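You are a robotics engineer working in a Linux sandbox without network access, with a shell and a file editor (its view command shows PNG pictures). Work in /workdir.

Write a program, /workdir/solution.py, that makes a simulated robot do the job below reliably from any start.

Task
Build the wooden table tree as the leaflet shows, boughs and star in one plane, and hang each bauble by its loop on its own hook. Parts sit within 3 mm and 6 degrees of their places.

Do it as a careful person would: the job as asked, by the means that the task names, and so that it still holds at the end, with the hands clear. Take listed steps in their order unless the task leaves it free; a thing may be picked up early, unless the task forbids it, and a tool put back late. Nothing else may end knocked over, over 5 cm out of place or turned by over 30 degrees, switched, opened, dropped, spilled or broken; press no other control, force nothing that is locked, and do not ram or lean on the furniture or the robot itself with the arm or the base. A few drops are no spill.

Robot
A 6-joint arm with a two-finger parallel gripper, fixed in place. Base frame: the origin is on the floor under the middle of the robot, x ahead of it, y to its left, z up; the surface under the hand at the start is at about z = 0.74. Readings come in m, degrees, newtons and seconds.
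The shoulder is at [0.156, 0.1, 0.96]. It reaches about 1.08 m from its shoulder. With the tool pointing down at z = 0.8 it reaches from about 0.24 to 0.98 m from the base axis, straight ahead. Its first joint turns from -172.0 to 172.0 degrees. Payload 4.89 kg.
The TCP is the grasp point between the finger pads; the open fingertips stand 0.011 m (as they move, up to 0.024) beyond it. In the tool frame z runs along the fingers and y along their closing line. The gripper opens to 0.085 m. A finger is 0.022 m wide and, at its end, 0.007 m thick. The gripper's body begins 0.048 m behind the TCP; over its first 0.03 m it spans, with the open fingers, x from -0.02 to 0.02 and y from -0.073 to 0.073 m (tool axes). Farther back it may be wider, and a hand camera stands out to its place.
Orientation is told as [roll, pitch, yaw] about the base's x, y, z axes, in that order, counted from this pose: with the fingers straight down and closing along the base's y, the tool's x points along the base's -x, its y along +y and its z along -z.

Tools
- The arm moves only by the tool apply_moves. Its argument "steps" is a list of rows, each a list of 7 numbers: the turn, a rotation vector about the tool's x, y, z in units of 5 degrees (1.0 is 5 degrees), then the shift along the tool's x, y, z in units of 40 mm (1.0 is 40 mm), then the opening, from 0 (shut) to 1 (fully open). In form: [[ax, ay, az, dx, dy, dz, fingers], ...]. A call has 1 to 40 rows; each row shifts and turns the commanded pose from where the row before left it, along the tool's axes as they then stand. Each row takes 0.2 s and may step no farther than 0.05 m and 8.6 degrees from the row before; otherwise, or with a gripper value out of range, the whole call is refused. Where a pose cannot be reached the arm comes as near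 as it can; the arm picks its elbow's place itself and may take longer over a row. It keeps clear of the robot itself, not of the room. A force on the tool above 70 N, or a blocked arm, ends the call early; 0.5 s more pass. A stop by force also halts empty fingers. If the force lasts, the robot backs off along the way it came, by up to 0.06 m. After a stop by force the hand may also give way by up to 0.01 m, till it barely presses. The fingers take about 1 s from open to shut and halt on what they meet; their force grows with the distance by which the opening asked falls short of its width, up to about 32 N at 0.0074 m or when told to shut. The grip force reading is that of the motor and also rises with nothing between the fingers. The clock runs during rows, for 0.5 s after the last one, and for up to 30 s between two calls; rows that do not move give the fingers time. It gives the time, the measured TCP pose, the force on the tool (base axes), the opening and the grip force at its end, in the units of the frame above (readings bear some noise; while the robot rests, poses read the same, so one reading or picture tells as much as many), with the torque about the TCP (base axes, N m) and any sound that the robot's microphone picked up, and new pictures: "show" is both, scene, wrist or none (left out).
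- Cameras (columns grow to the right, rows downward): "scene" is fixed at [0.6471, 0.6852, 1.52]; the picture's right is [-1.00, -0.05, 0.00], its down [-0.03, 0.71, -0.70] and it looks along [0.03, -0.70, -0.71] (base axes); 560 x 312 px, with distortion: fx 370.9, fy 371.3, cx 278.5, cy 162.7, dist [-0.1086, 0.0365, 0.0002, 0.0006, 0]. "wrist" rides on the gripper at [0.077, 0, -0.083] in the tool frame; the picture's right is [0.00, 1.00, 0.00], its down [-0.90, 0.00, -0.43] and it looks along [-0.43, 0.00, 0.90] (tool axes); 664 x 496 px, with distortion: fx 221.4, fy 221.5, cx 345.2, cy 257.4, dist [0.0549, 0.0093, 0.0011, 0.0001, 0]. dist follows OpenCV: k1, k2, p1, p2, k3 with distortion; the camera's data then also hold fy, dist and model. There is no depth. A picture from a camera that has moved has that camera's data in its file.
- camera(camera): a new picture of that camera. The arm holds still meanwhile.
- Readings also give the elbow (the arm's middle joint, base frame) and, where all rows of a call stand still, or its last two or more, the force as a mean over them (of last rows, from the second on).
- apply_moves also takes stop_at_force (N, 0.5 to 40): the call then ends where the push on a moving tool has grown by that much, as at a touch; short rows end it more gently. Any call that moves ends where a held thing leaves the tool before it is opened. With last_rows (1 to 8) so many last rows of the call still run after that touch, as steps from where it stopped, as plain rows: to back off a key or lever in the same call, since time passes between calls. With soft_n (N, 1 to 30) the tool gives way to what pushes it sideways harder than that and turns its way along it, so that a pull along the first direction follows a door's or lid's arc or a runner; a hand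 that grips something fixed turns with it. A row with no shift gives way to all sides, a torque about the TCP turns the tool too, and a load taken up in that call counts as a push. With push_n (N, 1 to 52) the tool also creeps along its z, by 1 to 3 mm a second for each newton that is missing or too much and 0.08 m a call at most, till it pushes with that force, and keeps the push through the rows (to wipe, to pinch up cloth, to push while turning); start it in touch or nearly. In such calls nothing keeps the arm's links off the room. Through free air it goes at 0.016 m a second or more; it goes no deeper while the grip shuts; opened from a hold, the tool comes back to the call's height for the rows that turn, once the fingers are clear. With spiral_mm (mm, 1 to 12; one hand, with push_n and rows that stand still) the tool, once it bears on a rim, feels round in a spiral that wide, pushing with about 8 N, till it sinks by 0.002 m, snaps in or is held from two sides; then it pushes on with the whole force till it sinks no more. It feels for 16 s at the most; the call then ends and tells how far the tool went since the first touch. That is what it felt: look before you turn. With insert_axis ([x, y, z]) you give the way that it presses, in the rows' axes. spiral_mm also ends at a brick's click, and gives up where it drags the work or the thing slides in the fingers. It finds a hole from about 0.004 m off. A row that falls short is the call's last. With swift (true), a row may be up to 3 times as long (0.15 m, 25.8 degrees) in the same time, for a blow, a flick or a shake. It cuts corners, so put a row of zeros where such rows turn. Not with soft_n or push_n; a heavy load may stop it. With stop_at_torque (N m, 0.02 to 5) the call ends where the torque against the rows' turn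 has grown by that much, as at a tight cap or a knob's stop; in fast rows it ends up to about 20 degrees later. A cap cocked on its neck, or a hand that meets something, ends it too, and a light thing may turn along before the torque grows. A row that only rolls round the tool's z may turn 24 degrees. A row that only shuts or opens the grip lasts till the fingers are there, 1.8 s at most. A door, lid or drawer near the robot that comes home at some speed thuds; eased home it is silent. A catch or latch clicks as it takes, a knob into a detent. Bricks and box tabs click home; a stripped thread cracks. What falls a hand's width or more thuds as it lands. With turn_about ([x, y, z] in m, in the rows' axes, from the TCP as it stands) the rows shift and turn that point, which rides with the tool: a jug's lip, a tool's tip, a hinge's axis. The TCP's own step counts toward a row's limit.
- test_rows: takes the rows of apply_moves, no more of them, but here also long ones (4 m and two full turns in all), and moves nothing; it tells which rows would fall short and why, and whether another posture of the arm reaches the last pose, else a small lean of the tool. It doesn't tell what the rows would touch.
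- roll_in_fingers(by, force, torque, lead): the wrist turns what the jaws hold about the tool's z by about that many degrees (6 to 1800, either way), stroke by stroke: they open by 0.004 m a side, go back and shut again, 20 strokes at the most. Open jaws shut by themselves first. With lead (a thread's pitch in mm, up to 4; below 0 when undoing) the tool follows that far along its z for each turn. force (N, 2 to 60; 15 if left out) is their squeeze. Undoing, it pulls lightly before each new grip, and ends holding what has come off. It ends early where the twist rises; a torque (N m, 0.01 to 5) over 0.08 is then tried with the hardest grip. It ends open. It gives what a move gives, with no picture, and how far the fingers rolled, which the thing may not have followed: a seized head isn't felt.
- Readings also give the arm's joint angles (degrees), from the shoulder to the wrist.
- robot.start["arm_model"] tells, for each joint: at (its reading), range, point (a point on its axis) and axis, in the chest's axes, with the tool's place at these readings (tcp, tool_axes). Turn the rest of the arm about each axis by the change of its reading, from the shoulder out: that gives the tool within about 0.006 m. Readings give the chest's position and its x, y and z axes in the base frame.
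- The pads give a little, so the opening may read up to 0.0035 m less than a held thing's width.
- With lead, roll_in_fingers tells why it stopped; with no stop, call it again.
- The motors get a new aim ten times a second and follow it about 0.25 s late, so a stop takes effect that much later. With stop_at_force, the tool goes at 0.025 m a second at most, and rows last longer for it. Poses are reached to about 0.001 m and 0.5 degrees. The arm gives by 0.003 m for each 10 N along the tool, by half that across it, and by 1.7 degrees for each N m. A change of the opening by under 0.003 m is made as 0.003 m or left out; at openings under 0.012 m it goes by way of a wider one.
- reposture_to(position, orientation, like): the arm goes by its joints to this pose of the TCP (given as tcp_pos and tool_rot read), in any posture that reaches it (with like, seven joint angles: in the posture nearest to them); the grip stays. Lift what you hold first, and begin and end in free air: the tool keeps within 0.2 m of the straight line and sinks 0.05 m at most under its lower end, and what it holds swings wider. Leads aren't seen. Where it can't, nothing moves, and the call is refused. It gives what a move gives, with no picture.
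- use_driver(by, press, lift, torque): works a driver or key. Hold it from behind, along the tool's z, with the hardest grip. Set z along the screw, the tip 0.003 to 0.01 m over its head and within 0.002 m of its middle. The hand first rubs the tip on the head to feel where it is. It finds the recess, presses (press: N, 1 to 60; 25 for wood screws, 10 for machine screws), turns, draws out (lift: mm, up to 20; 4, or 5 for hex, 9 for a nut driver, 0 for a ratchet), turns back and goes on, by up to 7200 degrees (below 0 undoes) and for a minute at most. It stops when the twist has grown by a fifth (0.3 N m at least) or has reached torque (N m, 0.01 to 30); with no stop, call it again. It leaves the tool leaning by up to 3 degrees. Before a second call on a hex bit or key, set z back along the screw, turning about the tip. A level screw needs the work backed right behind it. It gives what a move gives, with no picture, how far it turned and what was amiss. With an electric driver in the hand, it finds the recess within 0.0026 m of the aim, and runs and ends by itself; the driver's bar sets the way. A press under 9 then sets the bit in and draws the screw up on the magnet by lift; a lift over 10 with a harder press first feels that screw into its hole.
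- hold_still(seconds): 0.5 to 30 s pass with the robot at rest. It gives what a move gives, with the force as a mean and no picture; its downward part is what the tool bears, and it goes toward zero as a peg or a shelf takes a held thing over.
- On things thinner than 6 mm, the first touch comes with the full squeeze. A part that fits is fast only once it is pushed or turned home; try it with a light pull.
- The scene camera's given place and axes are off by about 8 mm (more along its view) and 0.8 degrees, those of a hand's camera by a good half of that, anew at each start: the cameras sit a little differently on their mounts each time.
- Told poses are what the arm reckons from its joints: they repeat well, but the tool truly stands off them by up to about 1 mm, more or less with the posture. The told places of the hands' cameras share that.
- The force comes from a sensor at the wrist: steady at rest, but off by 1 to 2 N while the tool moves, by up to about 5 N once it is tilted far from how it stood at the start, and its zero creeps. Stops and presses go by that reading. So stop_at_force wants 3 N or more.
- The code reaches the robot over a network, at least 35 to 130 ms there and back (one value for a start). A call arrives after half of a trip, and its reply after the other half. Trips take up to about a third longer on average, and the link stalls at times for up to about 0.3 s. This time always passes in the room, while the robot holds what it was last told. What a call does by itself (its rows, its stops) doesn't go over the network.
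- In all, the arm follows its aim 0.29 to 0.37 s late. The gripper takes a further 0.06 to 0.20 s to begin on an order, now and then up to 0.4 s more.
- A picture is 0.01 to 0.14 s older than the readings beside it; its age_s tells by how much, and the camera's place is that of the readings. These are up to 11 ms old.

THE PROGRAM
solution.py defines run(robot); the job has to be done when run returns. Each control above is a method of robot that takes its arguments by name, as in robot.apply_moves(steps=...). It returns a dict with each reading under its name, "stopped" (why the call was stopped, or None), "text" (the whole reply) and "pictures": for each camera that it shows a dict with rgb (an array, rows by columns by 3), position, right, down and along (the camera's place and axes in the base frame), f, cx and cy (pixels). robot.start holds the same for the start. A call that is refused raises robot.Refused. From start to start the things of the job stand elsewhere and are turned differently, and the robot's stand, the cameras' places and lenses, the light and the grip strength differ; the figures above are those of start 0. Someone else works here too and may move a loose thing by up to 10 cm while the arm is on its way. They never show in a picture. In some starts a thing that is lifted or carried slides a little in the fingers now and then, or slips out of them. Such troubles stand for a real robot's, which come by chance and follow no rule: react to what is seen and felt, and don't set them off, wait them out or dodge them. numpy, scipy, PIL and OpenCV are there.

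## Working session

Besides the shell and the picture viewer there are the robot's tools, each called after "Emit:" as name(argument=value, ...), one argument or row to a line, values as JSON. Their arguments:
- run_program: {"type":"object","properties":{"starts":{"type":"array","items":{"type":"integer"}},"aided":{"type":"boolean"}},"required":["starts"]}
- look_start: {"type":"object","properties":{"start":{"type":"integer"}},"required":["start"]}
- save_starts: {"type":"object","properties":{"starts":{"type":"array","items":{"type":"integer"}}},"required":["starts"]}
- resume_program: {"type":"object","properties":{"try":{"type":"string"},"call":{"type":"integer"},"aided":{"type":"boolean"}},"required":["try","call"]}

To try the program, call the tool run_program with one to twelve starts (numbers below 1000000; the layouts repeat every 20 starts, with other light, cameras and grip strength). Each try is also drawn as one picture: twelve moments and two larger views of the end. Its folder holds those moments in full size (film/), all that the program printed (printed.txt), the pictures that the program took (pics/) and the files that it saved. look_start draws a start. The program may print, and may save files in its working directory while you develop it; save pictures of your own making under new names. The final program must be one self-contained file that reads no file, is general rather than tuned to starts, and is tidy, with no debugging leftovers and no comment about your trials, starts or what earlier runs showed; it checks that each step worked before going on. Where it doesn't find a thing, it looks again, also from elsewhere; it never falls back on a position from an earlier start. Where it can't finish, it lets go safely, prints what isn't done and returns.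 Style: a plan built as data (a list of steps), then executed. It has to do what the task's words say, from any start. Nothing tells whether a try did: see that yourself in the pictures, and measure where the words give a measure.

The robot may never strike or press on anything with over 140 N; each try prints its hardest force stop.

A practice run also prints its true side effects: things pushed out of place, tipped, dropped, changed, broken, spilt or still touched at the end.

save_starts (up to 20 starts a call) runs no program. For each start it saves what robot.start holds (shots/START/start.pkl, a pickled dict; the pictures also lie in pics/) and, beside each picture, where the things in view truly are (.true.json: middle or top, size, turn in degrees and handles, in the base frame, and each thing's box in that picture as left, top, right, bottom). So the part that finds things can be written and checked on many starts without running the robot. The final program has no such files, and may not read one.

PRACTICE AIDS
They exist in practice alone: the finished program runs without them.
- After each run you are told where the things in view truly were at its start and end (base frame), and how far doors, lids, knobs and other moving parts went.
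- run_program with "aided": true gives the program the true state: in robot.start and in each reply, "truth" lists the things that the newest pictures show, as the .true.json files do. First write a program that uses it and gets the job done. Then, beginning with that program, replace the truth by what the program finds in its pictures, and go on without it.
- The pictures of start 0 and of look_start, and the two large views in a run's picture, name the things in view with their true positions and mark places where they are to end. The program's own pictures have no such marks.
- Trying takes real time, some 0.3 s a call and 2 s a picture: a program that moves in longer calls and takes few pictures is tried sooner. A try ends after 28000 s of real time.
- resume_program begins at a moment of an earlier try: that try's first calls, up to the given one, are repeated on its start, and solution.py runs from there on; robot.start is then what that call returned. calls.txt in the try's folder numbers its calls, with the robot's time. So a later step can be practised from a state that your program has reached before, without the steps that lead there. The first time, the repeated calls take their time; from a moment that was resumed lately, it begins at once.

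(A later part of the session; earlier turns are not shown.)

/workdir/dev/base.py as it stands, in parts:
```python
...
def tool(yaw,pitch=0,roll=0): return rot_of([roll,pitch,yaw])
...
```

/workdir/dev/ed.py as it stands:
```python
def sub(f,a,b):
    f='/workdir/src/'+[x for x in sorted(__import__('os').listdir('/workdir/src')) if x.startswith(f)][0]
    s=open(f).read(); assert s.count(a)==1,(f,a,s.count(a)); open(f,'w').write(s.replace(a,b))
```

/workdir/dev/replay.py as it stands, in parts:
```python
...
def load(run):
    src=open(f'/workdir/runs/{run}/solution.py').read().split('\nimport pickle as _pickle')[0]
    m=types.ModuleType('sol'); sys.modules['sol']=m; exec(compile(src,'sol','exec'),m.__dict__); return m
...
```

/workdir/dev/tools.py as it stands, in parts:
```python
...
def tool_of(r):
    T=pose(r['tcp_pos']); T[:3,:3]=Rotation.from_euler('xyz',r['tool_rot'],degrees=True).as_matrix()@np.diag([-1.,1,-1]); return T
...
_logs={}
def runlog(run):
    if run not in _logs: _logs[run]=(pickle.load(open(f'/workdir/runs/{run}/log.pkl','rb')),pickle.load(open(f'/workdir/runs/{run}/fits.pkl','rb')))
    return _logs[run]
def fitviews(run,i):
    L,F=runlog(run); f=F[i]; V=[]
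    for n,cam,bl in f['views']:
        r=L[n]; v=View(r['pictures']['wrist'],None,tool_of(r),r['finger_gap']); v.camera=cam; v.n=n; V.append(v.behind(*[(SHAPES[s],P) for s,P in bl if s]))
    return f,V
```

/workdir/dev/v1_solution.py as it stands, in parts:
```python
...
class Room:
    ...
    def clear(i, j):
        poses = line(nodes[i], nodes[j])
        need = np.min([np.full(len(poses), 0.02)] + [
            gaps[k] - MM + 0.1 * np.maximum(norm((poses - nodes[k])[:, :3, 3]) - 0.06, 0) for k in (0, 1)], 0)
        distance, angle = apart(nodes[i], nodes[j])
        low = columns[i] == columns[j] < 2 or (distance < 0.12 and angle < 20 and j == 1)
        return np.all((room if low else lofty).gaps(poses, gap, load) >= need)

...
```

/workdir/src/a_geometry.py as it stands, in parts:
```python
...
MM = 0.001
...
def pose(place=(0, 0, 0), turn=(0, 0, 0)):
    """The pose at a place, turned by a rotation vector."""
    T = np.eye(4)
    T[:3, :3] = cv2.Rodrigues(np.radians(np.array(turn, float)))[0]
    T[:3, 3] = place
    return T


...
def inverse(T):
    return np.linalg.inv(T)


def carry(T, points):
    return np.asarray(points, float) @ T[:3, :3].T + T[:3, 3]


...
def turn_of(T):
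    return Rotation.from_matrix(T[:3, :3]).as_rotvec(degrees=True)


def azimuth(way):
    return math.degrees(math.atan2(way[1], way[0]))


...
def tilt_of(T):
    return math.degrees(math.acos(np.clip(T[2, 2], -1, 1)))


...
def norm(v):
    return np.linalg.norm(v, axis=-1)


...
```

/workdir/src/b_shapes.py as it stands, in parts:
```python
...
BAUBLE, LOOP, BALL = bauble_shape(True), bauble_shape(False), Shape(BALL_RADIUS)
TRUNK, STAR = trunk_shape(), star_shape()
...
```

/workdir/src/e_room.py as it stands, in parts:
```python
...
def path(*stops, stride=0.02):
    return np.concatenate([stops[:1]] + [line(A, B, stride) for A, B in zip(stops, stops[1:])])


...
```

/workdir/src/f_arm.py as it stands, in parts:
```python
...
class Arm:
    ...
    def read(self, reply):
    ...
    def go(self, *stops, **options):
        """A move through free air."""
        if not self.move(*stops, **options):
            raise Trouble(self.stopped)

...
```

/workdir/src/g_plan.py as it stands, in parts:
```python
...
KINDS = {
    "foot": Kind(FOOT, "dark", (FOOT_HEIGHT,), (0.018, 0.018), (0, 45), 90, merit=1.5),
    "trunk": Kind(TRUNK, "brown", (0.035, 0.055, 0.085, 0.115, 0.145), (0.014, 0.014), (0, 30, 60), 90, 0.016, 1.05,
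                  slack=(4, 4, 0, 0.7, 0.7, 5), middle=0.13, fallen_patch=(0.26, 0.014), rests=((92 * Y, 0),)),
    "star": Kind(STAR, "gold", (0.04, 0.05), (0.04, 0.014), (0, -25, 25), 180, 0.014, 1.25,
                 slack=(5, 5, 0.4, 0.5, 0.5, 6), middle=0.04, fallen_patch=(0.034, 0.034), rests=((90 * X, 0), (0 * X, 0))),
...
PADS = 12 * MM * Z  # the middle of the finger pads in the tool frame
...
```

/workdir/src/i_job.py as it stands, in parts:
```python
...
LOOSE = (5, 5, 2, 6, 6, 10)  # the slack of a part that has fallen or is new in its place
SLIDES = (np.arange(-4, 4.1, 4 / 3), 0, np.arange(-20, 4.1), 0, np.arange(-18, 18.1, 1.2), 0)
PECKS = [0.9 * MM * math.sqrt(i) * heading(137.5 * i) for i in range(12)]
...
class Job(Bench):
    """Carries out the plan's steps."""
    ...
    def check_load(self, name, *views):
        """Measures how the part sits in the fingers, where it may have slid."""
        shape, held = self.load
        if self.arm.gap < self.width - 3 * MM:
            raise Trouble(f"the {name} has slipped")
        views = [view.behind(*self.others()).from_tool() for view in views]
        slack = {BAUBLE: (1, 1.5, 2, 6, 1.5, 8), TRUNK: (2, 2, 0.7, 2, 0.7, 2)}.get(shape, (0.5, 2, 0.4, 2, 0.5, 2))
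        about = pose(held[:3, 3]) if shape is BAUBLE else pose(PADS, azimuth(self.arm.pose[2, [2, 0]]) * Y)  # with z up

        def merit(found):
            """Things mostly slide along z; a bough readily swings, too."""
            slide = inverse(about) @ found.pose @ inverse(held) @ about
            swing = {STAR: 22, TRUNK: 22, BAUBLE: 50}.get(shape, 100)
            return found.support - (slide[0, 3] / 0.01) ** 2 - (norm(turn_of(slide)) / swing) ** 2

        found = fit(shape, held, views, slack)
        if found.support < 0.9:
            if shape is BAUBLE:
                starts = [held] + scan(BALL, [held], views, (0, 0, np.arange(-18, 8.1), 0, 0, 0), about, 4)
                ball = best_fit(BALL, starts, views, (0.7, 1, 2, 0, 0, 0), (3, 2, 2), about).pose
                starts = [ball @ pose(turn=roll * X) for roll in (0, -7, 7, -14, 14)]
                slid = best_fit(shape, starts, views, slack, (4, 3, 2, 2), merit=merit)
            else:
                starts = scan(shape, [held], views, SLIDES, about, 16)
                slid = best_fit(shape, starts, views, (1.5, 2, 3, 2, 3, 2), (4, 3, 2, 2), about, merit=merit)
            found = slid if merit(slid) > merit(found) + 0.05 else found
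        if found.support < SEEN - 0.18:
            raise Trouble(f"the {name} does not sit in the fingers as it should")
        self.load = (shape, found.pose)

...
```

```bash
cd /workdir && cat dev/t60.py dev/t61.py dev/t62.py; cat dev/ed.py; cat dev/db.sh; cat dev/harness.py
```

```text
exec(open('/workdir/dev/tools.py').read())
# star in-hand cases with truth
C=[]
for run in sorted(os.path.basename(p) for p in glob.glob('/workdir/runs/0*_start*') if os.path.basename(p)[:3] in('019','022','023','024','027','028','034')):
    try: L,F=runlog(run)
    except Exception: continue
    seen=set(); k=0
    for i,f in enumerate(F):
        if f['shape']!='STAR' or not f['views']: continue
        n,cam,bl=f['views'][-1]
        if norm(cam[:3,3])>.2 or n in seen: continue
        seen.add(n); tr=[t for t in L[n]['truth'] if 'star' in t['name']]
        if not tr: continue
        k+=1
        if k>3 and not any(s in run for s in('t120','t97')): continue
        V=[(dict(L[m]['pictures']['wrist']),tool_of(L[m]),L[m]['finger_gap'],cam,bl) for m,cam,bl in f['views']]
        C.append(dict(run=run,i=i,n=n,k=k,tool=tool_of(L[n]),truth=tr[0],held=f['T'],old=f['pose'],sup=f['support'],V=V))
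    _logs.clear()
pickle.dump(C,open('/tmp/star.pkl','wb')); print(len(C))
exec(open('/workdir/dev/tools.py').read())
import time
C=pickle.load(open('/tmp/star.pkl','rb')); part=int(sys.argv[1]); rng=np.random.default_rng(part); out=[]
SL=(np.arange(-4, 4.1, 4 / 3), 0, np.arange(-20, 4.1), 0, np.arange(-24, 24.1, 1.2), 0)
def tint(view,T,like):
    mask=np.zeros(like.shape,np.uint8)
    for c in STARC: cv2.fillConvexPoly(mask,cv2.convexHull(np.round(view.project(carry(T,c))*16).astype(np.int32)),1,8,4)
    return mask.sum(),like[mask>0].sum()
left = [(-7.5, 53.6), (-28.3, 52.4), (-12.4, 39.3), (-17.4, 19.5), (-8, 25.3), (-8, 0)]
outline = [(0, 72.7)] + left + [(-x, z) for x, z in left[::-1]]
STARC=[np.array([(outline[i][0],y,outline[i][1]) for i in p for y in(-7,7)])*MM for p in [(12, 0, 1), (1, 2, 3), (10, 11, 12), (3, 4, 5), (8, 9, 10), (5, 6, 7, 8), (1, 3, 5, 8, 10, 12)]]
for c in [c for c in C if c['k']<=2 or 't120' in c['run'] or 't97' in c['run']][part::2]:
    V=[]
    for pic,tool,gap,cam,bl in c['V']:
        v=View(pic,None,tool,gap); v.camera=cam; V.append(v.behind(*[(SHAPES[s],P) for s,P in bl if s]))
    likes=[np.minimum(3*likeness(v,'gold'),1) for v in V]
    about=pose(PADS, azimuth(c['tool'][2, [2, 0]]) * Y); real=c['truth']['tilt']>3
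    for mode in (['real'] if real else ['none','slid','slid']):
        held=c['held']
        if mode=='slid':
            mid=about.copy(); mid[:3,3]=carry(held,.036*Z); d=rng.uniform(2,16)
            held=mid@inverse(pose((0,0,-d*MM),rng.choice([-1,1])*min(d*rng.uniform(0,1.8),22)*Y))@inverse(mid)@held
        fs=[fit(STAR,held,V,(0.5, 2, 0.4, 2, 0.5, 2))]+[fit(STAR,T,V,(1.5, 2, 3, 2, 3, 2), (4, 3, 2, 2), about) for T in scan(STAR,[held],V,SL,about,16)]
        cs=[]
        for f in fs:
            W=c['tool']@f.pose; s=inverse(about)@f.pose@inverse(held)@about
            cs.append(dict(sup=f.support,err=(carry(W,.0364*Z)-c['truth']['centre'])*1000,dt=tilt_of(W)-c['truth']['tilt'],x=s[0,3]*1000,z=s[2,3]*1000,turn=norm(turn_of(s)),tint=np.sum([tint(v,f.pose,l) for v,l in zip(V,likes)],0)/len(V)))
        out.append(dict(run=c['run'],n=c['n'],mode=mode,cands=cs))
pickle.dump(out,open(f'/tmp/sc{part}.pkl','wb'))
import pickle,numpy as np,collections
np.set_printoptions(precision=2,suppress=True,linewidth=180)
D=pickle.load(open('/tmp/sc0.pkl','rb'))+pickle.load(open('/tmp/sc1.pkl','rb'))
bad=lambda c:np.linalg.norm(c['err'])>3.6 or abs(c['dt'])>3.5
def ev(w,th,swing,xs,skip,hy=.05,show=False):
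    n=collections.Counter()
    for d in D:
        cs=d['cands']; a0=4000
        m=[c['sup']+w*(c['tint'][1]-th*c['tint'][0])/a0-(c['x']/xs)**2-(c['turn']/swing)**2+(hy if i==0 else 0) for i,c in enumerate(cs)]
        k=0 if cs[0]['sup']>=skip else int(np.argmax(m))
        if bad(cs[k]):
            n[d['mode']+('!' if all(map(bad,cs)) else '')]+=1
            if show:
                f=lambda i:f"[{i} sup {cs[i]['sup']:.2f} t {cs[i]['tint'][1]:.0f}/{cs[i]['tint'][0]:.0f} err {cs[i]['err'].round(0)} dt {cs[i]['dt']:.0f} x {cs[i]['x']:.0f} z {cs[i]['z']:.0f} turn {cs[i]['turn']:.0f}]"
                good=[i for i in np.argsort(m)[::-1] if not bad(cs[i])]
                print(d['run'],d['n'],d['mode'],f(k),f(good[0]) if good else '-')
    return dict(n)
if __name__=='__main__':
  for w,th in ((0,0),(2,.4),(4,.4),(8,.4),(16,.4)):
    for swing,xs in ((100,10),(100,20),(1000,20),(60,20)):
        print(w,th,swing,xs,ev(w,th,swing,xs,.9),ev(w,th,swing,xs,2))
  ev(6,.4,100,20,2,show=True)
def sub(f,a,b):
    f='/workdir/src/'+[x for x in sorted(__import__('os').listdir('/workdir/src')) if x.startswith(f)][0]
    s=open(f).read(); assert s.count(a)==1,(f,a,s.count(a)); open(f,'w').write(s.replace(a,b))
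#!/bin/bash
cd /workdir; cat src/*.py dev/harness.py > solution.py

import pickle as _pickle, time as _time, traceback as _tb
np.set_printoptions(precision=2,suppress=True,linewidth=200)
_trace=open('trace.txt','w')
def _t(*a): print(*a,file=_trace,flush=True)
def _sp(T): return f"{np.round(T[:3,3]*1000,2)} yaw {yaw_of(T):.2f} up {np.round(np.degrees(T[:2,2]),2)}"
class _Spy:
    def __init__(s,robot): s._r=robot; s.log=[dict(robot.start,call='start',n=0)]; s.start=robot.start; s.Refused=robot.Refused; s.n=0; s.seen={}; s.fits=[]
    def __getattr__(s,name):
        f=getattr(s._r,name)
        def call(**kw):
            r=f(**kw); s.n+=1
            s.log.append(dict(r,call=name,n=s.n,args={k:v for k,v in kw.items()}))
            opts={k:v for k,v in kw.items() if k!='steps'}
            if name=='apply_moves': _t(f"    #{s.n} t={r['time']} {len(kw['steps'])}r {opts or ''} {np.round(np.array(r['tcp_pos'])*1000,1)} F{r['contact_force']} gap {r['finger_gap']} {r['stopped'] or ''} {[v for k,v in r.items() if k.startswith('out of reach')] or ''} {r.get('sound') or ''}")
            return r
        return call
_names={id(v):k for k,v in globals().items() if isinstance(v,Shape)}; _names.update({id(k.shape):n for n,k in KINDS.items() if 'bough' in n})
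_fit=fit; _depth=[0]
def fit(shape,T,views,slack,*a,**k):
    f=_fit(shape,T,views,slack,*a,**k)
    if not _depth[0]:
        D=inverse(T)@f.pose; _t(f"  fit{len(SPY.fits)} {_names.get(id(shape))} v{len(views)} sup {f.support:.2f} moved {D[:3,3]*1000} {turn_of(D)} -> {_sp(f.pose)}")
        SPY.fits.append(dict(shape=_names.get(id(shape)),T=T,slack=slack,a=a,k=k,pose=f.pose,support=f.support,views=[(v.n,v.camera,[(_names.get(id(s)),P) for s,P in v.blockers[1:]]) for v in views]))
    return f
_bf=best_fit
def best_fit(shape,starts,views,slack,*a,merit=lambda f:f.support,**k):
    starts=list(starts); _depth[0]+=1
    try: fs=[fit(shape,T,views,slack,*a,**k) for T in starts]
    finally: _depth[0]-=1
    return fit(shape,starts[int(np.argmax([merit(f) for f in fs]))],views,slack,*a,**k)
_vi=View.__init__
def _vinit(self,*a,**k): _vi(self,*a,**k); self.n=SPY.n
View.__init__=_vinit
def _quiet(f):
    def g(*a,**k):
        _depth[0]+=1; t=_time.time()
        try: r=f(*a,**k)
        finally: _depth[0]-=1
        _t(f"  {f.__name__} {_names.get(id(getattr(a[0],'shape',None)),'')} {'None' if r is None else _sp(r) if isinstance(r,np.ndarray) else ''} {_time.time()-t:.1f}s"); return r
    return g
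find,find_board,find_leaflet=_quiet(find),_quiet(find_board),_quiet(find_leaflet)
_bw=best_way
def best_way(step,things,holds):
    t=_time.time(); r=_bw(step,things,holds)
    if _depth[0]: return r
    _t(f"  way {step.action} {step.part} {'None' if r is None else f'cost {r[0]:.2f} lean {180-tilt_of(r[1].tool):.0f} grip {r[1].tool[:3,3]*1000} att {turn_of(r[2])}'} {_time.time()-t:.1f}s"); return r
def _traced(cls,name):
    f=getattr(cls,name)
    def g(self,*a,**k):
        _t(f"== {name} {getattr(a[0],'part',a[0] if isinstance(a[0],str) else '') if a else ''} after #{SPY.n}")
        try: return f(self,*a,**k)
        except Trouble as e: _t(f"!! {name}: {e}"); raise
    setattr(cls,name,g)
for _n in ('survey','take','seat','hang','let_go','lay','seek','follow','find_fallen','fallen_since','set_down'):
    if hasattr(Job,_n): _traced(Job,_n)
_cp=Job.choose_plane
def _cpq(self):
    _depth[0]+=1
    try: _cp(self)
    finally: _depth[0]-=1
Job.choose_plane=_cpq
_cl=Job.check_load
def _clq(self,name,*views):
    h=self.load[1]; r=_cl(self,name,*views); D=inverse(h)@self.load[1]; _t(f"  load {'SLID' if abs(D[2,3])>.002 else ''} {D[:3,3]*1000} {turn_of(D)}"); return r
Job.check_load=_clq
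_run=run
def run(robot):
    spy=_Spy(robot); globals()['SPY']=spy; t=_time.time()
    try: _run(spy)
    except Exception: _t(_tb.format_exc()); raise
    finally:
        _pickle.dump(spy.log,open('log.pkl','wb')); _pickle.dump(spy.fits,open('fits.pkl','wb')); _t(f'real {_time.time()-t:.0f}s cpu {_time.process_time():.0f}s')
_sg=sightings
def sightings(*a,**k):
    t=_time.time(); r=_sg(*a,**k); _t('  sightings',[_sp(T) for T in r[:4]],f'{_time.time()-t:.1f}s'); return r
_ji=Job.__init__
def _jinit(self,robot): _ji(self,robot); globals()['JOB']=self
Job.__init__=_jinit
_mv=Arm.move
def _mvq(self,*stops,**k):
    if stops and 'stop_at_force' not in k:
        P=path(self.pose,*stops,stride=.005); things=list(JOB.things.items()); names=[n for n,(s,_) in things for _ in s.bulk]+['joints']
        g=Room([t for _,t in things]).all_gaps(P,self.opening_now,JOB.load); lim=np.minimum(g[0]-1.5*MM,MM); lim[-1]=-.02
        bad=np.flatnonzero((g<lim).any(0))
        if len(bad): _t(f"~~ tight #{SPY.n+1}",sorted({(names[b],round(g[0,b]*1000),round(g[:,b].min()*1000)) for b in bad})[:4],len(P))
    return _mv(self,*stops,**k)
Arm.move=_mvq
```

```bash
cd /workdir && cat dev/t33.py; cat dev/tools.py | head -60; ls runs | tail -40; df -h /workdir | tail -1
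```

```text
exec(open('/workdir/dev/tools.py').read())
# true in-hand poses over time (centre in the tool frame, tilt, yaw) for each grasp, shown only where it changed
for run in sys.argv[1:]:
    L=pickle.load(open(f'/workdir/runs/{run}/log.pkl','rb')); first=None; last=None
    for r in L:
        held=r['call']=='apply_moves' and r['args']['steps'][-1][6]==0 and r['finger_gap']>0.005
        if not held:
            if r.get('pictures') and 'truth' in r: prev=r
            first=None; continue
        if not r.get('pictures'): continue
        T=tool_of(r); pad=carry(T,PADS)
        key={0.024:'bough',0.016:'trunk',0.014:'star',0.028:'bauble'}; w=min(key,key=lambda k:abs(k-r['finger_gap']-.0002))
        pick=lambda r,pad:min([t for t in r['truth'] if key[w] in t['name'] and 'board' not in t['name'] and 'block' not in t['name']] or [None],key=lambda t:0 if t is None else norm(np.array(t['centre'])-pad))
        t=pick(r,pad)
        if t is None or norm(np.array(t['centre'])-pad)>0.06: continue
        if first is None:
            T0=tool_of(prev); t0=pick(prev,carry(T0,PADS)); first=last=(carry(inverse(T0),t0['centre'])*1000,t0['tilt'])
        c=carry(inverse(T),t['centre'])*1000
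        if norm(c-last[0])>2.4: print(run,r['n'],t['name'],'d tool',(c-first[0]).round(1),'d world',(T[:3,:3]@(c-first[0])).round(1),'tilt',t['tilt'],'lean %.0f'%(180-tilt_of(T)),'was lean %.0f'%(180-tilt_of(T0))); last=(c,t['tilt'])
import sys,pickle,glob,os,json
sys.path.insert(0,'/workdir/dev')
for f in sorted(glob.glob('/workdir/src/*.py')): exec(compile(open(f).read(),f,'exec'),globals())
np.set_printoptions(precision=2,suppress=True,linewidth=180)
def tool_of(r):
    T=pose(r['tcp_pos']); T[:3,:3]=Rotation.from_euler('xyz',r['tool_rot'],degrees=True).as_matrix()@np.diag([-1.,1,-1]); return T
def loadviews(run,mount):
    return [View(r['pictures']['wrist'],mount,tool_of(r),r['finger_gap']) for r in pickle.load(open(f'/workdir/runs/{run}/log.pkl','rb')) if isinstance(r,dict) and r.get('pictures') and 'wrist' in r['pictures']]
def draw(view,items,sc=3,crop=True,pad=25,size=None,hand=False):
    im=np.ascontiguousarray(view.image.astype(np.uint8)[...,::-1]); im=(255*(im/255.)**0.8).astype(np.uint8)
    im=cv2.resize(im,None,fx=sc,fy=sc,interpolation=cv2.INTER_CUBIC); allp=[]
    for shape,T in items:
        idx,px,n,w=marks_in_sight(view,shape.seen_from(carry(inverse(T),view.eye)),T); allp.append(px)
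        for p in px: cv2.circle(im,tuple(np.round(((p+.5)*sc-.5)*16).astype(int)),16,(255,0,255),-1,cv2.LINE_AA,4)
    if hand:
        s,T=view.blockers[0]
        for c in s.corners:
            P=carry(T,c); P=np.concatenate([a+(b-a)*np.linspace(0,1,12)[:,None] for a in P for b in P]); P=P[(P-view.eye)@view.camera[:3,2]>0.01]
            cv2.polylines(im,[cv2.convexHull((view.project(P)*sc).astype(np.int32))],True,(0,255,255),1)
    if crop and allp and len(np.concatenate(allp)):
        p=np.concatenate(allp); c=(p.min(0)+p.max(0))/2; h=(p.max(0)-p.min(0)).max()/2+pad
        im=cv2.getRectSubPix(im,(int(2*h*sc),int(2*h*sc)),tuple(float(x) for x in c*sc))
    if size: im=cv2.resize(im,(size,int(size*im.shape[0]/im.shape[1])),interpolation=cv2.INTER_AREA)
    return im
def sheet(ims,cols,out='/workdir/v/a.png'):
    H=max(i.shape[0] for i in ims);W=max(i.shape[1] for i in ims)
    ims=[cv2.copyMakeBorder(i,0,H-i.shape[0],0,W-i.shape[1],0) for i in ims]
    while len(ims)%cols: ims.append(ims[0]*0)
    cv2.imwrite(out,np.vstack([np.hstack(ims[i:i+cols]) for i in range(0,len(ims),cols)]))
def sp(T): return f"{np.round(T[:3,3]*1000,2)} yaw {yaw_of(T):.2f} up {np.round(np.degrees(T[:2,2]),2)}"
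def survey_run(n): return [os.path.basename(p) for p in glob.glob(f'/workdir/runs/00[789]_start{n}')][0]
def survey(n,mount=None): return loadviews(survey_run(n),mount)
def truths(n):
    out={}
    for r in pickle.load(open(f'/workdir/runs/{survey_run(n)}/log.pkl','rb')):
        for t in r.get('truth',[]): out[t['name'],tuple(t['centre'])]=t
    return list(out.values())
def true_of(ts,name): return [t for t in ts if name in t['name']]
SHAPES={k:v for k,v in list(globals().items()) if isinstance(v,Shape)}; SHAPES.update({n:k.shape for n,k in KINDS.items() if 'bough' in n})
_logs={}
def runlog(run):
    if run not in _logs: _logs[run]=(pickle.load(open(f'/workdir/runs/{run}/log.pkl','rb')),pickle.load(open(f'/workdir/runs/{run}/fits.pkl','rb')))
    return _logs[run]
def fitviews(run,i):
    L,F=runlog(run); f=F[i]; V=[]
    for n,cam,bl in f['views']:
        r=L[n]; v=View(r['pictures']['wrist'],None,tool_of(r),r['finger_gap']); v.camera=cam; v.n=n; V.append(v.behind(*[(SHAPES[s],P) for s,P in bl if s]))
    return f,V
028_start101
028_start102
028_start103
028_start92
028_start93
028_start94
028_start95
028_start96
028_start97
028_start98
028_start99
029_start101
030_start101
031_start101
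032_start104
032_start105
032_start106
032_start107
032_start108
032_start109
033_start106
033_start110
033_start111
033_start112
033_start113
033_start116
033_start118
033_start119
034_start120
034_start121
034_start122
034_start123
034_start124
034_start125
034_start126
034_start127
034_start128
034_start129
034_start130
034_start131
/dev/vda        252G   22G   60G  27% /
```

```bash
cd /workdir && python3 dev/t33.py $(ls runs | grep -E '^(019|022|023|024|027|028|034)_') 2>&1 | grep -v bauble | cut -c1-150 | head -70
```

```text
019_start23 37 long fir bough d tool [-1.9 -1.2 -1. ] d world [ 1.4 -0.8  1.8] tilt 0 lean 31 was lean 32
019_start23 54 medium fir bough d tool [-0.2  0.1  3. ] d world [ 1.6  0.6 -2.5] tilt 4 lean 30 was lean 30
019_start25 81 short fir bough d tool [ 2.1 -1.6  2. ] d world [ 0.6 -1.6 -2.8] tilt 2 lean 30 was lean 30
019_start25 85 short fir bough d tool [ 3.4 -1.5  5.3] d world [ 1.1 -1.  -6.3] tilt 2 lean 33 was lean 30
019_start26 35 long fir bough d tool [ 1.6  1.5 -1.5] d world [-1.4 -2.2  0.5] tilt 0 lean 30 was lean 30
019_start26 70 short fir bough d tool [ 1.6  1.4 -1.2] d world [-1.3 -2.   0.3] tilt 0 lean 30 was lean 30
019_start27 37 long fir bough d tool [2.1 1.2 2. ] d world [-1.4 -0.4 -2.8] tilt 3 lean 29 was lean 30
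019_start27 71 short fir bough d tool [ 4.5 -0.6  6.6] d world [ 0.4 -0.8 -8. ] tilt 5 lean 30 was lean 30
019_start28 19 stepped tree trunk d tool [-1.4 -1.3  1.5] d world [2.4 0.4 0.1] tilt 0 lean 48 was lean 48
019_start28 37 long fir bough d tool [-2.3  0.6  0.7] d world [1.3 2.  0.6] tilt 1 lean 30 was lean 30
019_start28 55 medium fir bough d tool [-2.4 -0.1  1.6] d world [ 2.3  1.8 -0.2] tilt 0 lean 30 was lean 30
019_start33 56 long fir bough d tool [2.2 0.3 5.3] d world [ 0.5  0.5 -5.7] tilt 0 lean 30 was lean 30
019_start33 58 long fir bough d tool [ 7.6 -0.4 14.4] d world [  1.6   4.8 -15.5] tilt 26 lean 10 was lean 30
019_start34 60 medium fir bough d tool [1.1 0.3 3. ] d world [-0.1  0.6 -3.1] tilt 2 lean 30 was lean 30
019_start35 41 long fir bough d tool [ 1.6  2.4 -0.6] d world [-2.9 -0.1 -0.2] tilt 0 lean 30 was lean 30
019_start35 59 medium fir bough d tool [ 1.7  2.2 -1.3] d world [-2.9 -0.6  0.3] tilt 0 lean 30 was lean 30
019_start35 76 short fir bough d tool [-0.6 -2.3 -1. ] d world [ 1.9 -1.3  1.2] tilt 0 lean 31 was lean 32
022_start24 39 long fir bough d tool [-1.1  1.7  1.3] d world [-0.9  2.2 -0.6] tilt 1 lean 30 was lean 30
022_start24 105 tree star d tool [-0.4  2.4  0.2] d world [-2.   1.4  0. ] tilt 0 lean 25 was lean 25
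022_start35 37 long fir bough d tool [ 1.7  1.2 -1.1] d world [-2.1 -1.1  0.1] tilt 1 lean 30 was lean 30
022_start35 71 short fir bough d tool [-0.8 -2.4 -1.1] d world [ 2.1 -1.2  1.4] tilt 0 lean 30 was lean 31
022_start47 55 medium fir bough d tool [2.  0.1 2.9] d world [-0.1  0.  -3.5] tilt 4 lean 35 was lean 35
022_start47 72 short fir bough d tool [ 2.2 -0.1  4. ] d world [ 0.2  0.  -4.6] tilt 3 lean 30 was lean 30
023_start43 39 long fir bough d tool [-1.3 -2.4  0.3] d world [ 1.9 -1.9  0.5] tilt 0 lean 35 was lean 36
023_start52 18 stepped tree trunk d tool [19.4 -0.6  5.9] d world [ -8.3  -2.4 -18.4] tilt 4 lean 48 was lean 48
023_start54 18 stepped tree trunk d tool [2.3 0.8 0.6] d world [-0.8  1.1 -2.1] tilt 0 lean 48 was lean 48
023_start57 18 stepped tree trunk d tool [2.2 0.9 2.1] d world [-0.1  0.9 -3. ] tilt 1 lean 48 was lean 48
023_start57 74 short fir bough d tool [4.  0.2 9. ] d world [ 0.4 -1.  -9.8] tilt 2 lean 30 was lean 30
023_start59 36 stepped tree trunk d tool [-6.6  0.2 -1.7] d world [ 1.4 -2.6  6.2] tilt 0 lean 50 was lean 47
023_start59 50 stepped tree trunk d tool [-2.   0.   1.4] d world [ 0.9 -2.2  0.5] tilt 0 lean 47 was lean 46
023_start59 56 stepped tree trunk d tool [-8.1 -1.   0. ] d world [ 1.2 -5.3  6.1] tilt 0 lean 49 was lean 46
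023_start59 71 stepped tree trunk d tool [-3.1 -0.3  1.8] d world [ 1.  -3.2  1.2] tilt 0 lean 50 was lean 48
023_start59 77 stepped tree trunk d tool [-8.   0.1  1.7] d world [ 2.6 -5.7  5.3] tilt 0 lean 53 was lean 48
023_start59 98 stepped tree trunk d tool [-5.3 -1.  -0.4] d world [ 0.3 -3.2  4.3] tilt 0 lean 51 was lean 48
023_start59 128 stepped tree trunk d tool [-4.5  0.3 -0.7] d world [ 1.2 -2.   4. ] tilt 0 lean 51 was lean 49
023_start59 149 stepped tree trunk d tool [-4.8  0.1 -1.4] d world [ 0.8 -1.8  4.6] tilt 0 lean 50 was lean 48
023_start59 167 stepped tree trunk d tool [-2.4 -0.2  1.2] d world [ 0.8 -2.3  1.1] tilt 0 lean 51 was lean 49
023_start59 170 stepped tree trunk d tool [-6.5 -0.4  0.1] d world [ 1.2 -3.9  5.1] tilt 0 lean 52 was lean 49
023_start59 191 stepped tree trunk d tool [-6.  -0.4 -0.5] d world [ 0.9 -3.3  5. ] tilt 0 lean 52 was lean 49
024_start57 40 long fir bough d tool [ 0.6 -0.3  2.5] d world [-0.1 -0.7 -2.5] tilt 2 lean 30 was lean 30
024_start57 59 medium fir bough d tool [ 0.6 -0.7  2.6] d world [-0.6 -1.1 -2.5] tilt 3 lean 35 was lean 35
024_start59 46 long fir bough d tool [ 2.2  1.4 -0.5] d world [-2.6  0.4 -0.7] tilt 0 lean 30 was lean 30
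024_start59 102 tree star d tool [ 2.1  1.1 -1.9] d world [-2.9 -0.1  0.8] tilt 1 lean 26 was lean 25
024_start75 42 long fir bough d tool [ 2.5 -0.3  2.4] d world [-0.3 -1.  -3.3] tilt 4 lean 30 was lean 30
024_start75 78 short fir bough d tool [ 4.  -2.2  8.4] d world [ 2.2 -0.6 -9.3] tilt 5 lean 30 was lean 32
027_start83 37 long fir bough d tool [ 1.8 -1.1 -2.7] d world [-2.7 -1.8  1.2] tilt 1 lean 35 was lean 36
027_start83 95 tree star d tool [-0.6 -2.4  0.2] d world [ 1.2 -2.2  0.1] tilt 0 lean 25 was lean 25
027_start85 38 long fir bough d tool [ 1.4 -0.4  2.5] d world [-0.3 -0.3 -2.9] tilt 3 lean 30 was lean 30
027_start89 28 stepped tree trunk d tool [ 2.3 -0.8  1.2] d world [-0.2 -1.  -2.5] tilt 1 lean 49 was lean 48
028_start103 38 long fir bough d tool [-1.2 -2.2 -1.9] d world [ 0.4 -2.1  2.2] tilt 0 lean 35 was lean 36
028_start94 85 short fir bough d tool [0.5 0.6 2.4] d world [ 0.2 -1.1 -2.2] tilt 1 lean 34 was lean 30
028_start95 63 medium fir bough d tool [ 2.6 -1.2  0.5] d world [-0.1 -2.2 -2. ] tilt 2 lean 35 was lean 35
028_start95 84 short fir bough d tool [-1.2 -1.2 -2.1] d world [ 1.  -0.6  2.4] tilt 0 lean 30 was lean 32
028_start96 41 long fir bough d tool [0.2 0.9 2.3] d world [-0.1  1.4 -2.1] tilt 2 lean 30 was lean 30
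028_start97 37 long fir bough d tool [1.8 1.4 2.9] d world [ 1.3  0.4 -3.4] tilt 4 lean 30 was lean 30
028_start97 38 long fir bough d tool [2.6 0.6 5.8] d world [ 0.7 -0.5 -6.4] tilt 7 lean 30 was lean 30
028_start97 80 short fir bough d tool [5.1 0.6 7.7] d world [ 0.5  0.7 -9.2] tilt 7 lean 30 was lean 30
028_start97 100 tree star d tool [3.1 1.5 5.8] d world [ 1.3  0.6 -6.6] tilt 11 lean 25 was lean 25
028_start98 58 medium fir bough d tool [1.7 0.3 2.2] d world [-0.3  0.1 -2.7] tilt 4 lean 35 was lean 35
028_start98 78 short fir bough d tool [5.6 0.3 9.1] d world [ -0.4   0.1 -10.7] tilt 1 lean 30 was lean 30
034_start120 98 tree star d tool [ 6.2 -0.1 11. ] d world [ -0.3   0.8 -12.6] tilt 17 lean 26 was lean 25
034_start120 116 tree star d tool [6.1 0.5 7.5] d world [ 0.   2.5 -9.4] tilt 7 lean 24 was lean 25
034_start120 119 tree star d tool [4.4 0.8 4.3] d world [ 0.5  2.  -5.8] tilt 2 lean 28 was lean 25
034_start123 38 long fir bough d tool [ 2.  -1.1  3.1] d world [ 0.5 -1.  -3.6] tilt 4 lean 36 was lean 36
034_start123 57 medium fir bough d tool [ 1.9 -0.5  2.9] d world [ 0.2 -0.5 -3.5] tilt 4 lean 35 was lean 35
034_start125 52 long fir bough d tool [0.9 1.7 3.7] d world [ 2.   0.6 -3.6] tilt 4 lean 31 was lean 30
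034_start128 43 long fir bough d tool [1.3 0.9 2.9] d world [-0.4  0.9 -3.1] tilt 4 lean 30 was lean 30
034_start129 18 stepped tree trunk d tool [19.6  0.6  6.9] d world [ -7.7  -2.3 -19.2] tilt 4 lean 48 was lean 48
034_start129 66 medium fir bough d tool [0.9 1.2 2.1] d world [ 0.   1.3 -2.3] tilt 1 lean 35 was lean 35
034_start129 76 short fir bough d tool [ 1.7 -0.   2.3] d world [-0.3 -0.1 -2.8] tilt 2 lean 30 was lean 30
```

```bash
cd /workdir && grep -n "take trunk" -A42 runs/034_start129/trace.txt | cut -c1-190 | head -70; ls -la /tmp/wood.pkl /tmp/star.pkl; cat dev/t41.py
```

```text
24:== take trunk after #12
25-  way seat trunk cost 0.02 lean 48 grip [  0.   0. 115.] att [ 0.  0. 90.] 0.1s
26-    #13 t=60.5 31r {'show': 'wrist'} [817.2  22.9 900.4] F[0.2, 0.3, 1.7] gap 0.0364   
27-    #14 t=62.0 4r {'show': 'wrist'} [787.1 -11.9 900.4] F[0.9, 0.3, 1.8] gap 0.0364   
28-  fit0 TRUNK v2 sup 0.88 moved [0.69 0.5  0.  ] [ -0.09   0.   -19.26] -> [820.99 -39.31 745.  ] yaw 50.45 up [-0.08  0.05]
29-    #15 t=66.7 17r {'stop_at_force': 3.5, 'show': 'wrist'} [820.5 -39.5 859.6] F[0.7, 0.7, 2.0] gap 0.0364   
30-  fit1 TRUNK v1 sup 0.94 moved [-0.39  0.49  0.  ] [0.12 0.02 0.01] -> [820.36 -39.29 745.  ] yaw 50.46 up [ 0.03 -0.01]
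31-  fit2 TRUNK v3 sup 0.87 moved [-0.26 -0.65 -0.  ] [-0.09  0.04  0.03] -> [821.32 -39.93 745.  ] yaw 50.47 up [-0.12  0.14]
32-    #16 t=68.7 2r  [820.4 -39.4 859.7] F[0.4, 0.5, 2.1] gap 0.0161   
33-    #17 t=70.7 6r  [820.6 -39.  909.4] F[0.5, 0.2, 1.0] gap 0.0157   
34-== seat trunk after #17
35-  way seat trunk cost 0.01 lean 48 grip [  0.     0.53 114.6 ] att [ 0.  0. 90.] 0.1s
36-    #18 t=75.8 19r {'show': 'wrist'} [ 603.6 -106.3  941.8] F[1.1, 0.6, 2.4] gap 0.0157   
37-    #19 t=77.5 4r {'show': 'wrist'} [ 619.2 -145.   940. ] F[0.2, 1.0, 1.8] gap 0.0157   
38-  fit3 TRUNK v2 sup 0.59 moved [ 0.67  0.74 -0.5 ] [-3.11  0.01 -0.31] -> [85.56  0.67 76.99] yaw 90.21 up [-40.38   0.02]
39-  fit4 TRUNK v2 sup 0.85 moved [0.73 1.11 1.06] [-0.28  0.02  0.05] -> [97.25  0.73 90.66] yaw 89.95 up [-39.83   0.02]
40-  load SLID [  0.73  -1.57 -18.34] [-3.88  0.02  0.05]
41-  fit5 FOOT v2 sup 0.89 moved [ 0.1  -0.06  0.  ] [  0.     0.   -12.13] -> [ 632.8  -117.74  740.  ] yaw 24.19 up [0. 0.]
42-  fit6 FOOT_HOLE v2 sup 1.00 moved [ 0.01 -0.12  0.  ] [ 0.    0.   -2.27] -> [ 632.87 -117.84  740.  ] yaw 21.91 up [0. 0.]
43-  way seat trunk cost 0.01 lean 44 grip [ -0.78  -6.89 132.78] att [ 0.  0. 90.] 0.0s
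44-    #20 t=79.5 2r  [ 639.5 -116.1  938.6] F[0.5, 0.1, 1.6] gap 0.0157   
45-    #21 t=81.2 5r {'stop_at_force': 3.5} [ 639.5 -115.8  917. ] F[0.9, 0.5, 2.0] gap 0.0157   
46-    #22 t=82.6 3r {'show': 'wrist'} [ 639.4 -115.8  917.1] F[0.8, 0.8, 1.9] gap 0.0157   
47-  fit7 TRUNK v1 sup 0.92 moved [ 0.27 -0.64 -0.1 ] [-0.98 -0.05  0.3 ] -> [96.86  1.   91.18] yaw 89.77 up [-39.12  -0.04]
48-  load  [ 0.27 -0.64 -0.1 ] [-0.98 -0.05  0.3 ]
49-    #23 t=83.8 2r  [ 641.7 -115.5  911.6] F[0.9, 0.9, 2.1] gap 0.0157   
50-    #24 t=85.0 2r  [ 640.6 -115.6  911.6] F[0.8, 1.1, 2.0] gap 0.0157   
51-    #25 t=87.7 10r {'stop_at_force': 5.0} [ 640.8 -115.7  902. ] F[0.1, 1.7, 2.3] gap 0.0157   
52-    #26 t=89.5 5r {'stop_at_force': 5.0} [ 640.7 -115.7  882.2] F[0.6, 1.2, 2.6] gap 0.0157   
53-    #27 t=91.5 7r {'stop_at_force': 7.5} [ 640.8 -115.7  879.7] F[-0.5, 0.8, 3.2] gap 0.0157 stopped in row 7: the force on the tool changed by as much as was asked; the commanded pose no
54-    #28 t=92.9 3r {'show': 'wrist'} [ 640.8 -115.6  879.7] F[-0.4, 1.1, 2.8] gap 0.0157   
55-  fit8 TRUNK v1 sup 0.90 moved [ 0.2   0.79 -0.26] [ 0.3  -0.14 -0.14] -> [97.61  1.2  90.83] yaw 89.96 up [-39.33  -0.17]
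56-  load  [ 0.2   0.79 -0.26] [ 0.3  -0.14 -0.14]
57-== let_go trunk after #28
58-    #29 t=94.5 2r  [ 641.7 -115.4  879.7] F[0.5, 1.0, 2.0] gap 0.0364   
59-    #30 t=96.7 7r {'show': 'wrist'} [ 602.4 -130.2  923.1] F[0.6, 1.0, 1.7] gap 0.0364   
60-    #31 t=98.9 7r {'show': 'wrist'} [ 584.9 -137.4 1016. ] F[0.6, 0.9, 1.4] gap 0.0364   
61-    #32 t=101.9 11r {'show': 'wrist'} [ 585.3  -97.9 1016.5] F[0.6, 0.2, 1.9] gap 0.0364   
62-  fit9 FOOT v2 sup 0.87 moved [0.07 0.29 0.  ] [-0.   -0.25 -0.  ] -> [ 632.82 -117.55  740.  ] yaw 21.91 up [-0.23 -0.09]
63-  fit10 TRUNK v2 sup 0.93 moved [-0.14  0.03 -0.7 ] [ 0.24 -0.08 -0.49] -> [ 632.37 -118.06  745.95] yaw 111.41 up [ 0.05 -0.02]
64-  way seat long bough cost 0.75 lean 30 grip [44.28  0.   29.28] att [0. 0. 0.] 0.8s
65-== take long bough after #32
66-  way seat long bough cost 0.75 lean 30 grip [44.28  0.   29.28] att [0. 0. 0.] 1.0s
-rw-r--r-- 1 agent agent 287653690 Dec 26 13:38 /tmp/star.pkl
exec(open('/workdir/dev/tools.py').read())
# all in-hand fits of wooden parts, with truth
C=[]
for run in sorted(os.path.basename(p) for p in glob.glob('/workdir/runs/0*_start*') if os.path.basename(p)[:3] in('015','017','019','021','022','023')):
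    L,F=runlog(run); seen=set()
    for i,f in enumerate(F):
        if not f['shape'] or f['shape'] in('BAUBLE','BALL') or not f['views']: continue
        n,cam,bl=f['views'][-1]
        if norm(cam[:3,3])>.2 or n in seen: continue
        seen.add(n); tool=tool_of(L[n]); name={'TRUNK':'trunk','STAR':'star'}.get(f['shape'],f['shape']); key={'trunk':'stepped'}.get(name,name.split()[0])
        tr=[t for t in L[n]['truth'] if key in t['name']]
        if not tr or sum(c['run']==run and c['name']==name for c in C)>=3: continue
        V=[(dict(L[m]['pictures']['wrist']),tool_of(L[m]),L[m]['finger_gap'],cam,bl) for m,cam,bl in f['views']]
        C.append(dict(run=run,i=i,n=n,name=name,tool=tool,truth=tr[0],held=f['T'],old=f['pose'],sup=f['support'],V=V))
    _logs.clear()
pickle.dump(C,open('/tmp/wood.pkl','wb')); print(len(C),collections.Counter(c['name'] for c in C))
for name,mid in (('trunk',.133),('long bough',.017),('medium bough',.017),('short bough',.017),('star',.0364)):
    E=np.array([(c['tool']@c['old'])[:3,:3].T@(carry(c['tool']@c['old'],mid*Z)-c['truth']['centre'])*1000*(np.sign(c['old'][0,0]) if 0 else 1) for c in C if c['name']==name])
    print(name,'median err',np.median(E,0),'mad',np.median(np.abs(E-np.median(E,0)),0),'sup',np.percentile([c['sup'] for c in C if c['name']==name],(5,25,50)))ls: cannot access '/tmp/wood.pkl': No such file or directory
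```

```bash
cd /workdir && cp src/i_job.py /tmp/i_job_old.py && python3 - <<'EOF'
exec(open('dev/ed.py').read())
sub('i_',"SLIDES = (np.arange(-4, 4.1, 4 / 3), 0, np.arange(-20, 4.1), 0, np.arange(-18, 18.1, 1.2), 0)","SLIDES = (np.arange(-8, 8.1, 4 / 3), 0, np.arange(-22, 8.1), 0, np.arange(-24, 24.1, 1.2), 0)")
sub('i_',"""        about = pose(held[:3, 3]) if shape is BAUBLE else pose(PADS, azimuth(self.arm.pose[2, [2, 0]]) * Y)  # with z up

        def merit(found):
            \"\"\"Things mostly slide along z; a bough readily swings, too.\"\"\"
            slide = inverse(about) @ found.pose @ inverse(held) @ about
            swing = {STAR: 22, TRUNK: 22, BAUBLE: 50}.get(shape, 100)
            return found.support - (slide[0, 3] / 0.01) ** 2 - (norm(turn_of(slide)) / swing) ** 2
""","""        plumb = 0 if shape is BAUBLE else azimuth(self.arm.pose[2, [2, 0]])
        about = pose(carry(held, KINDS[name].middle * Z), plumb * Y)

        def merit(found):
            \"\"\"Wooden parts mostly slide down and baubles along the fingers; they may swing as they go.\"\"\"
            slide = inverse(about) @ found.pose @ inverse(held) @ about
            swing = {TRUNK: 22, BAUBLE: 50}.get(shape, 100)
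            return found.support - (slide[0, 3] / 0.02) ** 2 - (norm(turn_of(slide)) / swing) ** 2
""")
EOF
cat > dev/t63.py <<'EOF'
exec(open('/workdir/dev/tools.py').read())
# check_load old vs new on logged in-hand views of wooden parts, with simulated slides
import types,time
part=int(sys.argv[1]); rng=np.random.default_rng(part)
g=dict(globals()); exec(open('/tmp/i_job_old.py').read(),g); versions={'old':g['Job'].check_load,'new':Job.check_load}
MID={'trunk':.133,'star':.0364}; out=[]
runs=sorted(os.path.basename(p) for p in glob.glob('/workdir/runs/0*_start*') if os.path.basename(p)[:3] in('024','027','028','034'))
for run in runs[part::2]:
    if run=='028_start103': continue
    L,F=runlog(run); seen=set(); cnt=collections.Counter()
    for i,f in enumerate(F):
        if not f['shape'] or f['shape'] in('BAUBLE','BALL') or not f['views']: continue
        n,cam,bl=f['views'][-1]
        if norm(cam[:3,3])>.2 or n in seen: continue
        seen.add(n); tool=tool_of(L[n]); name={'TRUNK':'trunk','STAR':'star'}.get(f['shape'],f['shape']); key={'trunk':'stepped'}.get(name,name.split()[0])
        tr=[t for t in L[n]['truth'] if key in t['name']]; cnt[name]+=1
        if not tr or cnt[name]>2: continue
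        tr=tr[0]; _,V=fitviews(run,i); shape=KINDS[name].shape; mid=MID.get(name,.017)
        W=tool@f['T']; real=norm(carry(W,mid*Z)-tr['centre'])>.004 or abs(tilt_of(W)-tr['tilt'])>3
        vs=[types.SimpleNamespace(behind=lambda *a,v=v:types.SimpleNamespace(from_tool=lambda:v)) for v in V]
        for mode in (['real'] if real else ['none','slid']):
            held=f['T']
            if mode=='slid':
                A=pose(carry(held,(0 if name=='trunk' else mid)*Z),azimuth(tool[2,[2,0]])*Y); d=rng.uniform(2,19 if name=='trunk' else 14)
                turn=rng.choice([-1,1])*min(d*rng.uniform(0,.25 if name=='trunk' else 1.6),22)
                held=A@inverse(pose((0,0,-d*MM),turn*Y))@inverse(A)@held
            for ver,fn in versions.items():
                me=types.SimpleNamespace(load=(shape,held),width=0,arm=types.SimpleNamespace(gap=1,pose=tool),others=lambda:[]); t=time.time()
                try: fn(me,name,*vs); W=tool@me.load[1]; e=(carry(W,mid*Z)-tr['centre'])*1000; dt=tilt_of(W)-tr['tilt']; res='bad' if norm(e)>3.8 or abs(dt)>3.5 else 'ok'
                except Trouble: e=dt=None; res='trouble'
                out.append((run,n,name,cnt[name],mode,ver,res,e,dt,time.time()-t))
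    _logs.clear()
pickle.dump(out,open(f'/tmp/cl{part}.pkl','wb'))
EOF
cat > dev/t64.py <<'EOF'
import pickle,collections,numpy as np
O=pickle.load(open('/tmp/cl0.pkl','rb'))+pickle.load(open('/tmp/cl1.pkl','rb'))
for name in ('trunk','long bough','medium bough','short bough','star'):
  for mode in('none','slid','real'):
    print(name,mode,{v:dict(collections.Counter(o[6] for o in O if o[2]==name and o[4]==mode and o[5]==v)) for v in('old','new')})
print({v:np.mean([o[9] for o in O if o[5]==v]) for v in('old','new')})
for o in O:
    if o[5]=='new' and o[6]!='ok': print(o[:7],None if o[7] is None else (o[7].round(1),round(o[8],1)))
EOF
(OMP_NUM_THREADS=1 python3 dev/t63.py 0 & OMP_NUM_THREADS=1 python3 dev/t63.py 1; wait) 2>&1 | tail; python3 dev/t64.py
```

```text
Still running in the background as job /tmp/bash_jobs.1000/931154a9000e (pid 11465).
```

```bash
cat /tmp/bash_jobs.1000/931154a9000e/stdout /tmp/bash_jobs.1000/931154a9000e/stderr | cut -c1-170
```

```text
trunk none {'old': {'ok': 85}, 'new': {'ok': 85}}
trunk slid {'old': {'ok': 78, 'bad': 7}, 'new': {'ok': 78, 'bad': 7}}
trunk real {'old': {'ok': 1}, 'new': {'ok': 1}}
long bough none {'old': {'ok': 82}, 'new': {'ok': 82}}
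long bough slid {'old': {'ok': 78, 'bad': 4}, 'new': {'ok': 79, 'bad': 3}}
long bough real {'old': {'ok': 4}, 'new': {'ok': 4}}
medium bough none {'old': {'ok': 81, 'bad': 1}, 'new': {'ok': 81, 'bad': 1}}
medium bough slid {'old': {'ok': 80, 'bad': 2}, 'new': {'ok': 81, 'bad': 1}}
medium bough real {'old': {'ok': 2}, 'new': {'ok': 2}}
short bough none {'old': {'ok': 78, 'bad': 1}, 'new': {'ok': 78, 'bad': 1}}
short bough slid {'old': {'ok': 77, 'bad': 2}, 'new': {'ok': 76, 'bad': 3}}
short bough real {'old': {'ok': 5}, 'new': {'ok': 5}}
star none {'old': {'ok': 79}, 'new': {'ok': 79}}
star slid {'old': {'ok': 64, 'trouble': 1, 'bad': 14}, 'new': {'bad': 2, 'ok': 77}}
star real {'old': {'ok': 1, 'bad': 3, 'trouble': 1}, 'new': {'ok': 5}}
{'old': np.float64(0.7747981051962585), 'new': np.float64(1.0217484607306342)}
('024_start57', 99, 'star', 1, 'slid', 'new', 'bad') (array([ 0.7, -6.2,  0.9]), 7.7)
('027_start80', 19, 'trunk', 1, 'slid', 'new', 'bad') (array([-9.8, -2.1, -2.4]), 3.9)
('027_start84', 22, 'trunk', 2, 'slid', 'new', 'bad') (array([-9.4,  3. , -1. ]), 5.3)
('027_start90', 24, 'trunk', 1, 'slid', 'new', 'bad') (array([-4.4,  6.4, -2.7]), 4.0)
('034_start122', 19, 'trunk', 1, 'slid', 'new', 'bad') (array([-7.8, -2.1, -3.1]), 5.7)
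('034_start128', 83, 'short bough', 1, 'slid', 'new', 'bad') (array([ 0.4,  1.2, -2.1]), 4.4)
('034_start130', 99, 'star', 1, 'slid', 'new', 'bad') (array([-2.7, -2.7,  3.6]), 1.6)
('024_start59', 46, 'long bough', 1, 'slid', 'new', 'bad') (array([-2.4,  0.8,  3.3]), 3.2)
('024_start59', 68, 'medium bough', 2, 'none', 'new', 'bad') (array([0.2, 1.5, 3.6]), -0.9)
('024_start59', 68, 'medium bough', 2, 'slid', 'new', 'bad') (array([0.4, 1.5, 3.6]), -0.9)
('024_start59', 87, 'short bough', 2, 'none', 'new', 'bad') (array([0.4, 2.1, 3.3]), -0.7)
('024_start59', 87, 'short bough', 2, 'slid', 'new', 'bad') (array([0.2, 2.1, 3.4]), -0.6)
('024_start78', 22, 'trunk', 2, 'slid', 'new', 'bad') (array([-7.8,  7.3,  1.7]), 3.5)
('028_start101', 55, 'long bough', 1, 'slid', 'new', 'bad') (array([ 0. , -0.7,  0.2]), 3.6)
('028_start95', 19, 'trunk', 1, 'slid', 'new', 'bad') (array([-7.4,  6.5, -1. ]), 5.2)
('028_start97', 19, 'trunk', 1, 'slid', 'new', 'bad') (array([-3.8,  0.2,  0.1]), -0.1)
('028_start97', 84, 'short bough', 2, 'slid', 'new', 'bad') (array([ 0.6, -0.2, -4.2]), 5.2)
('034_start125', 49, 'long bough', 1, 'slid', 'new', 'bad') (array([-3.7,  3.9,  1.4]), 0.8)
```

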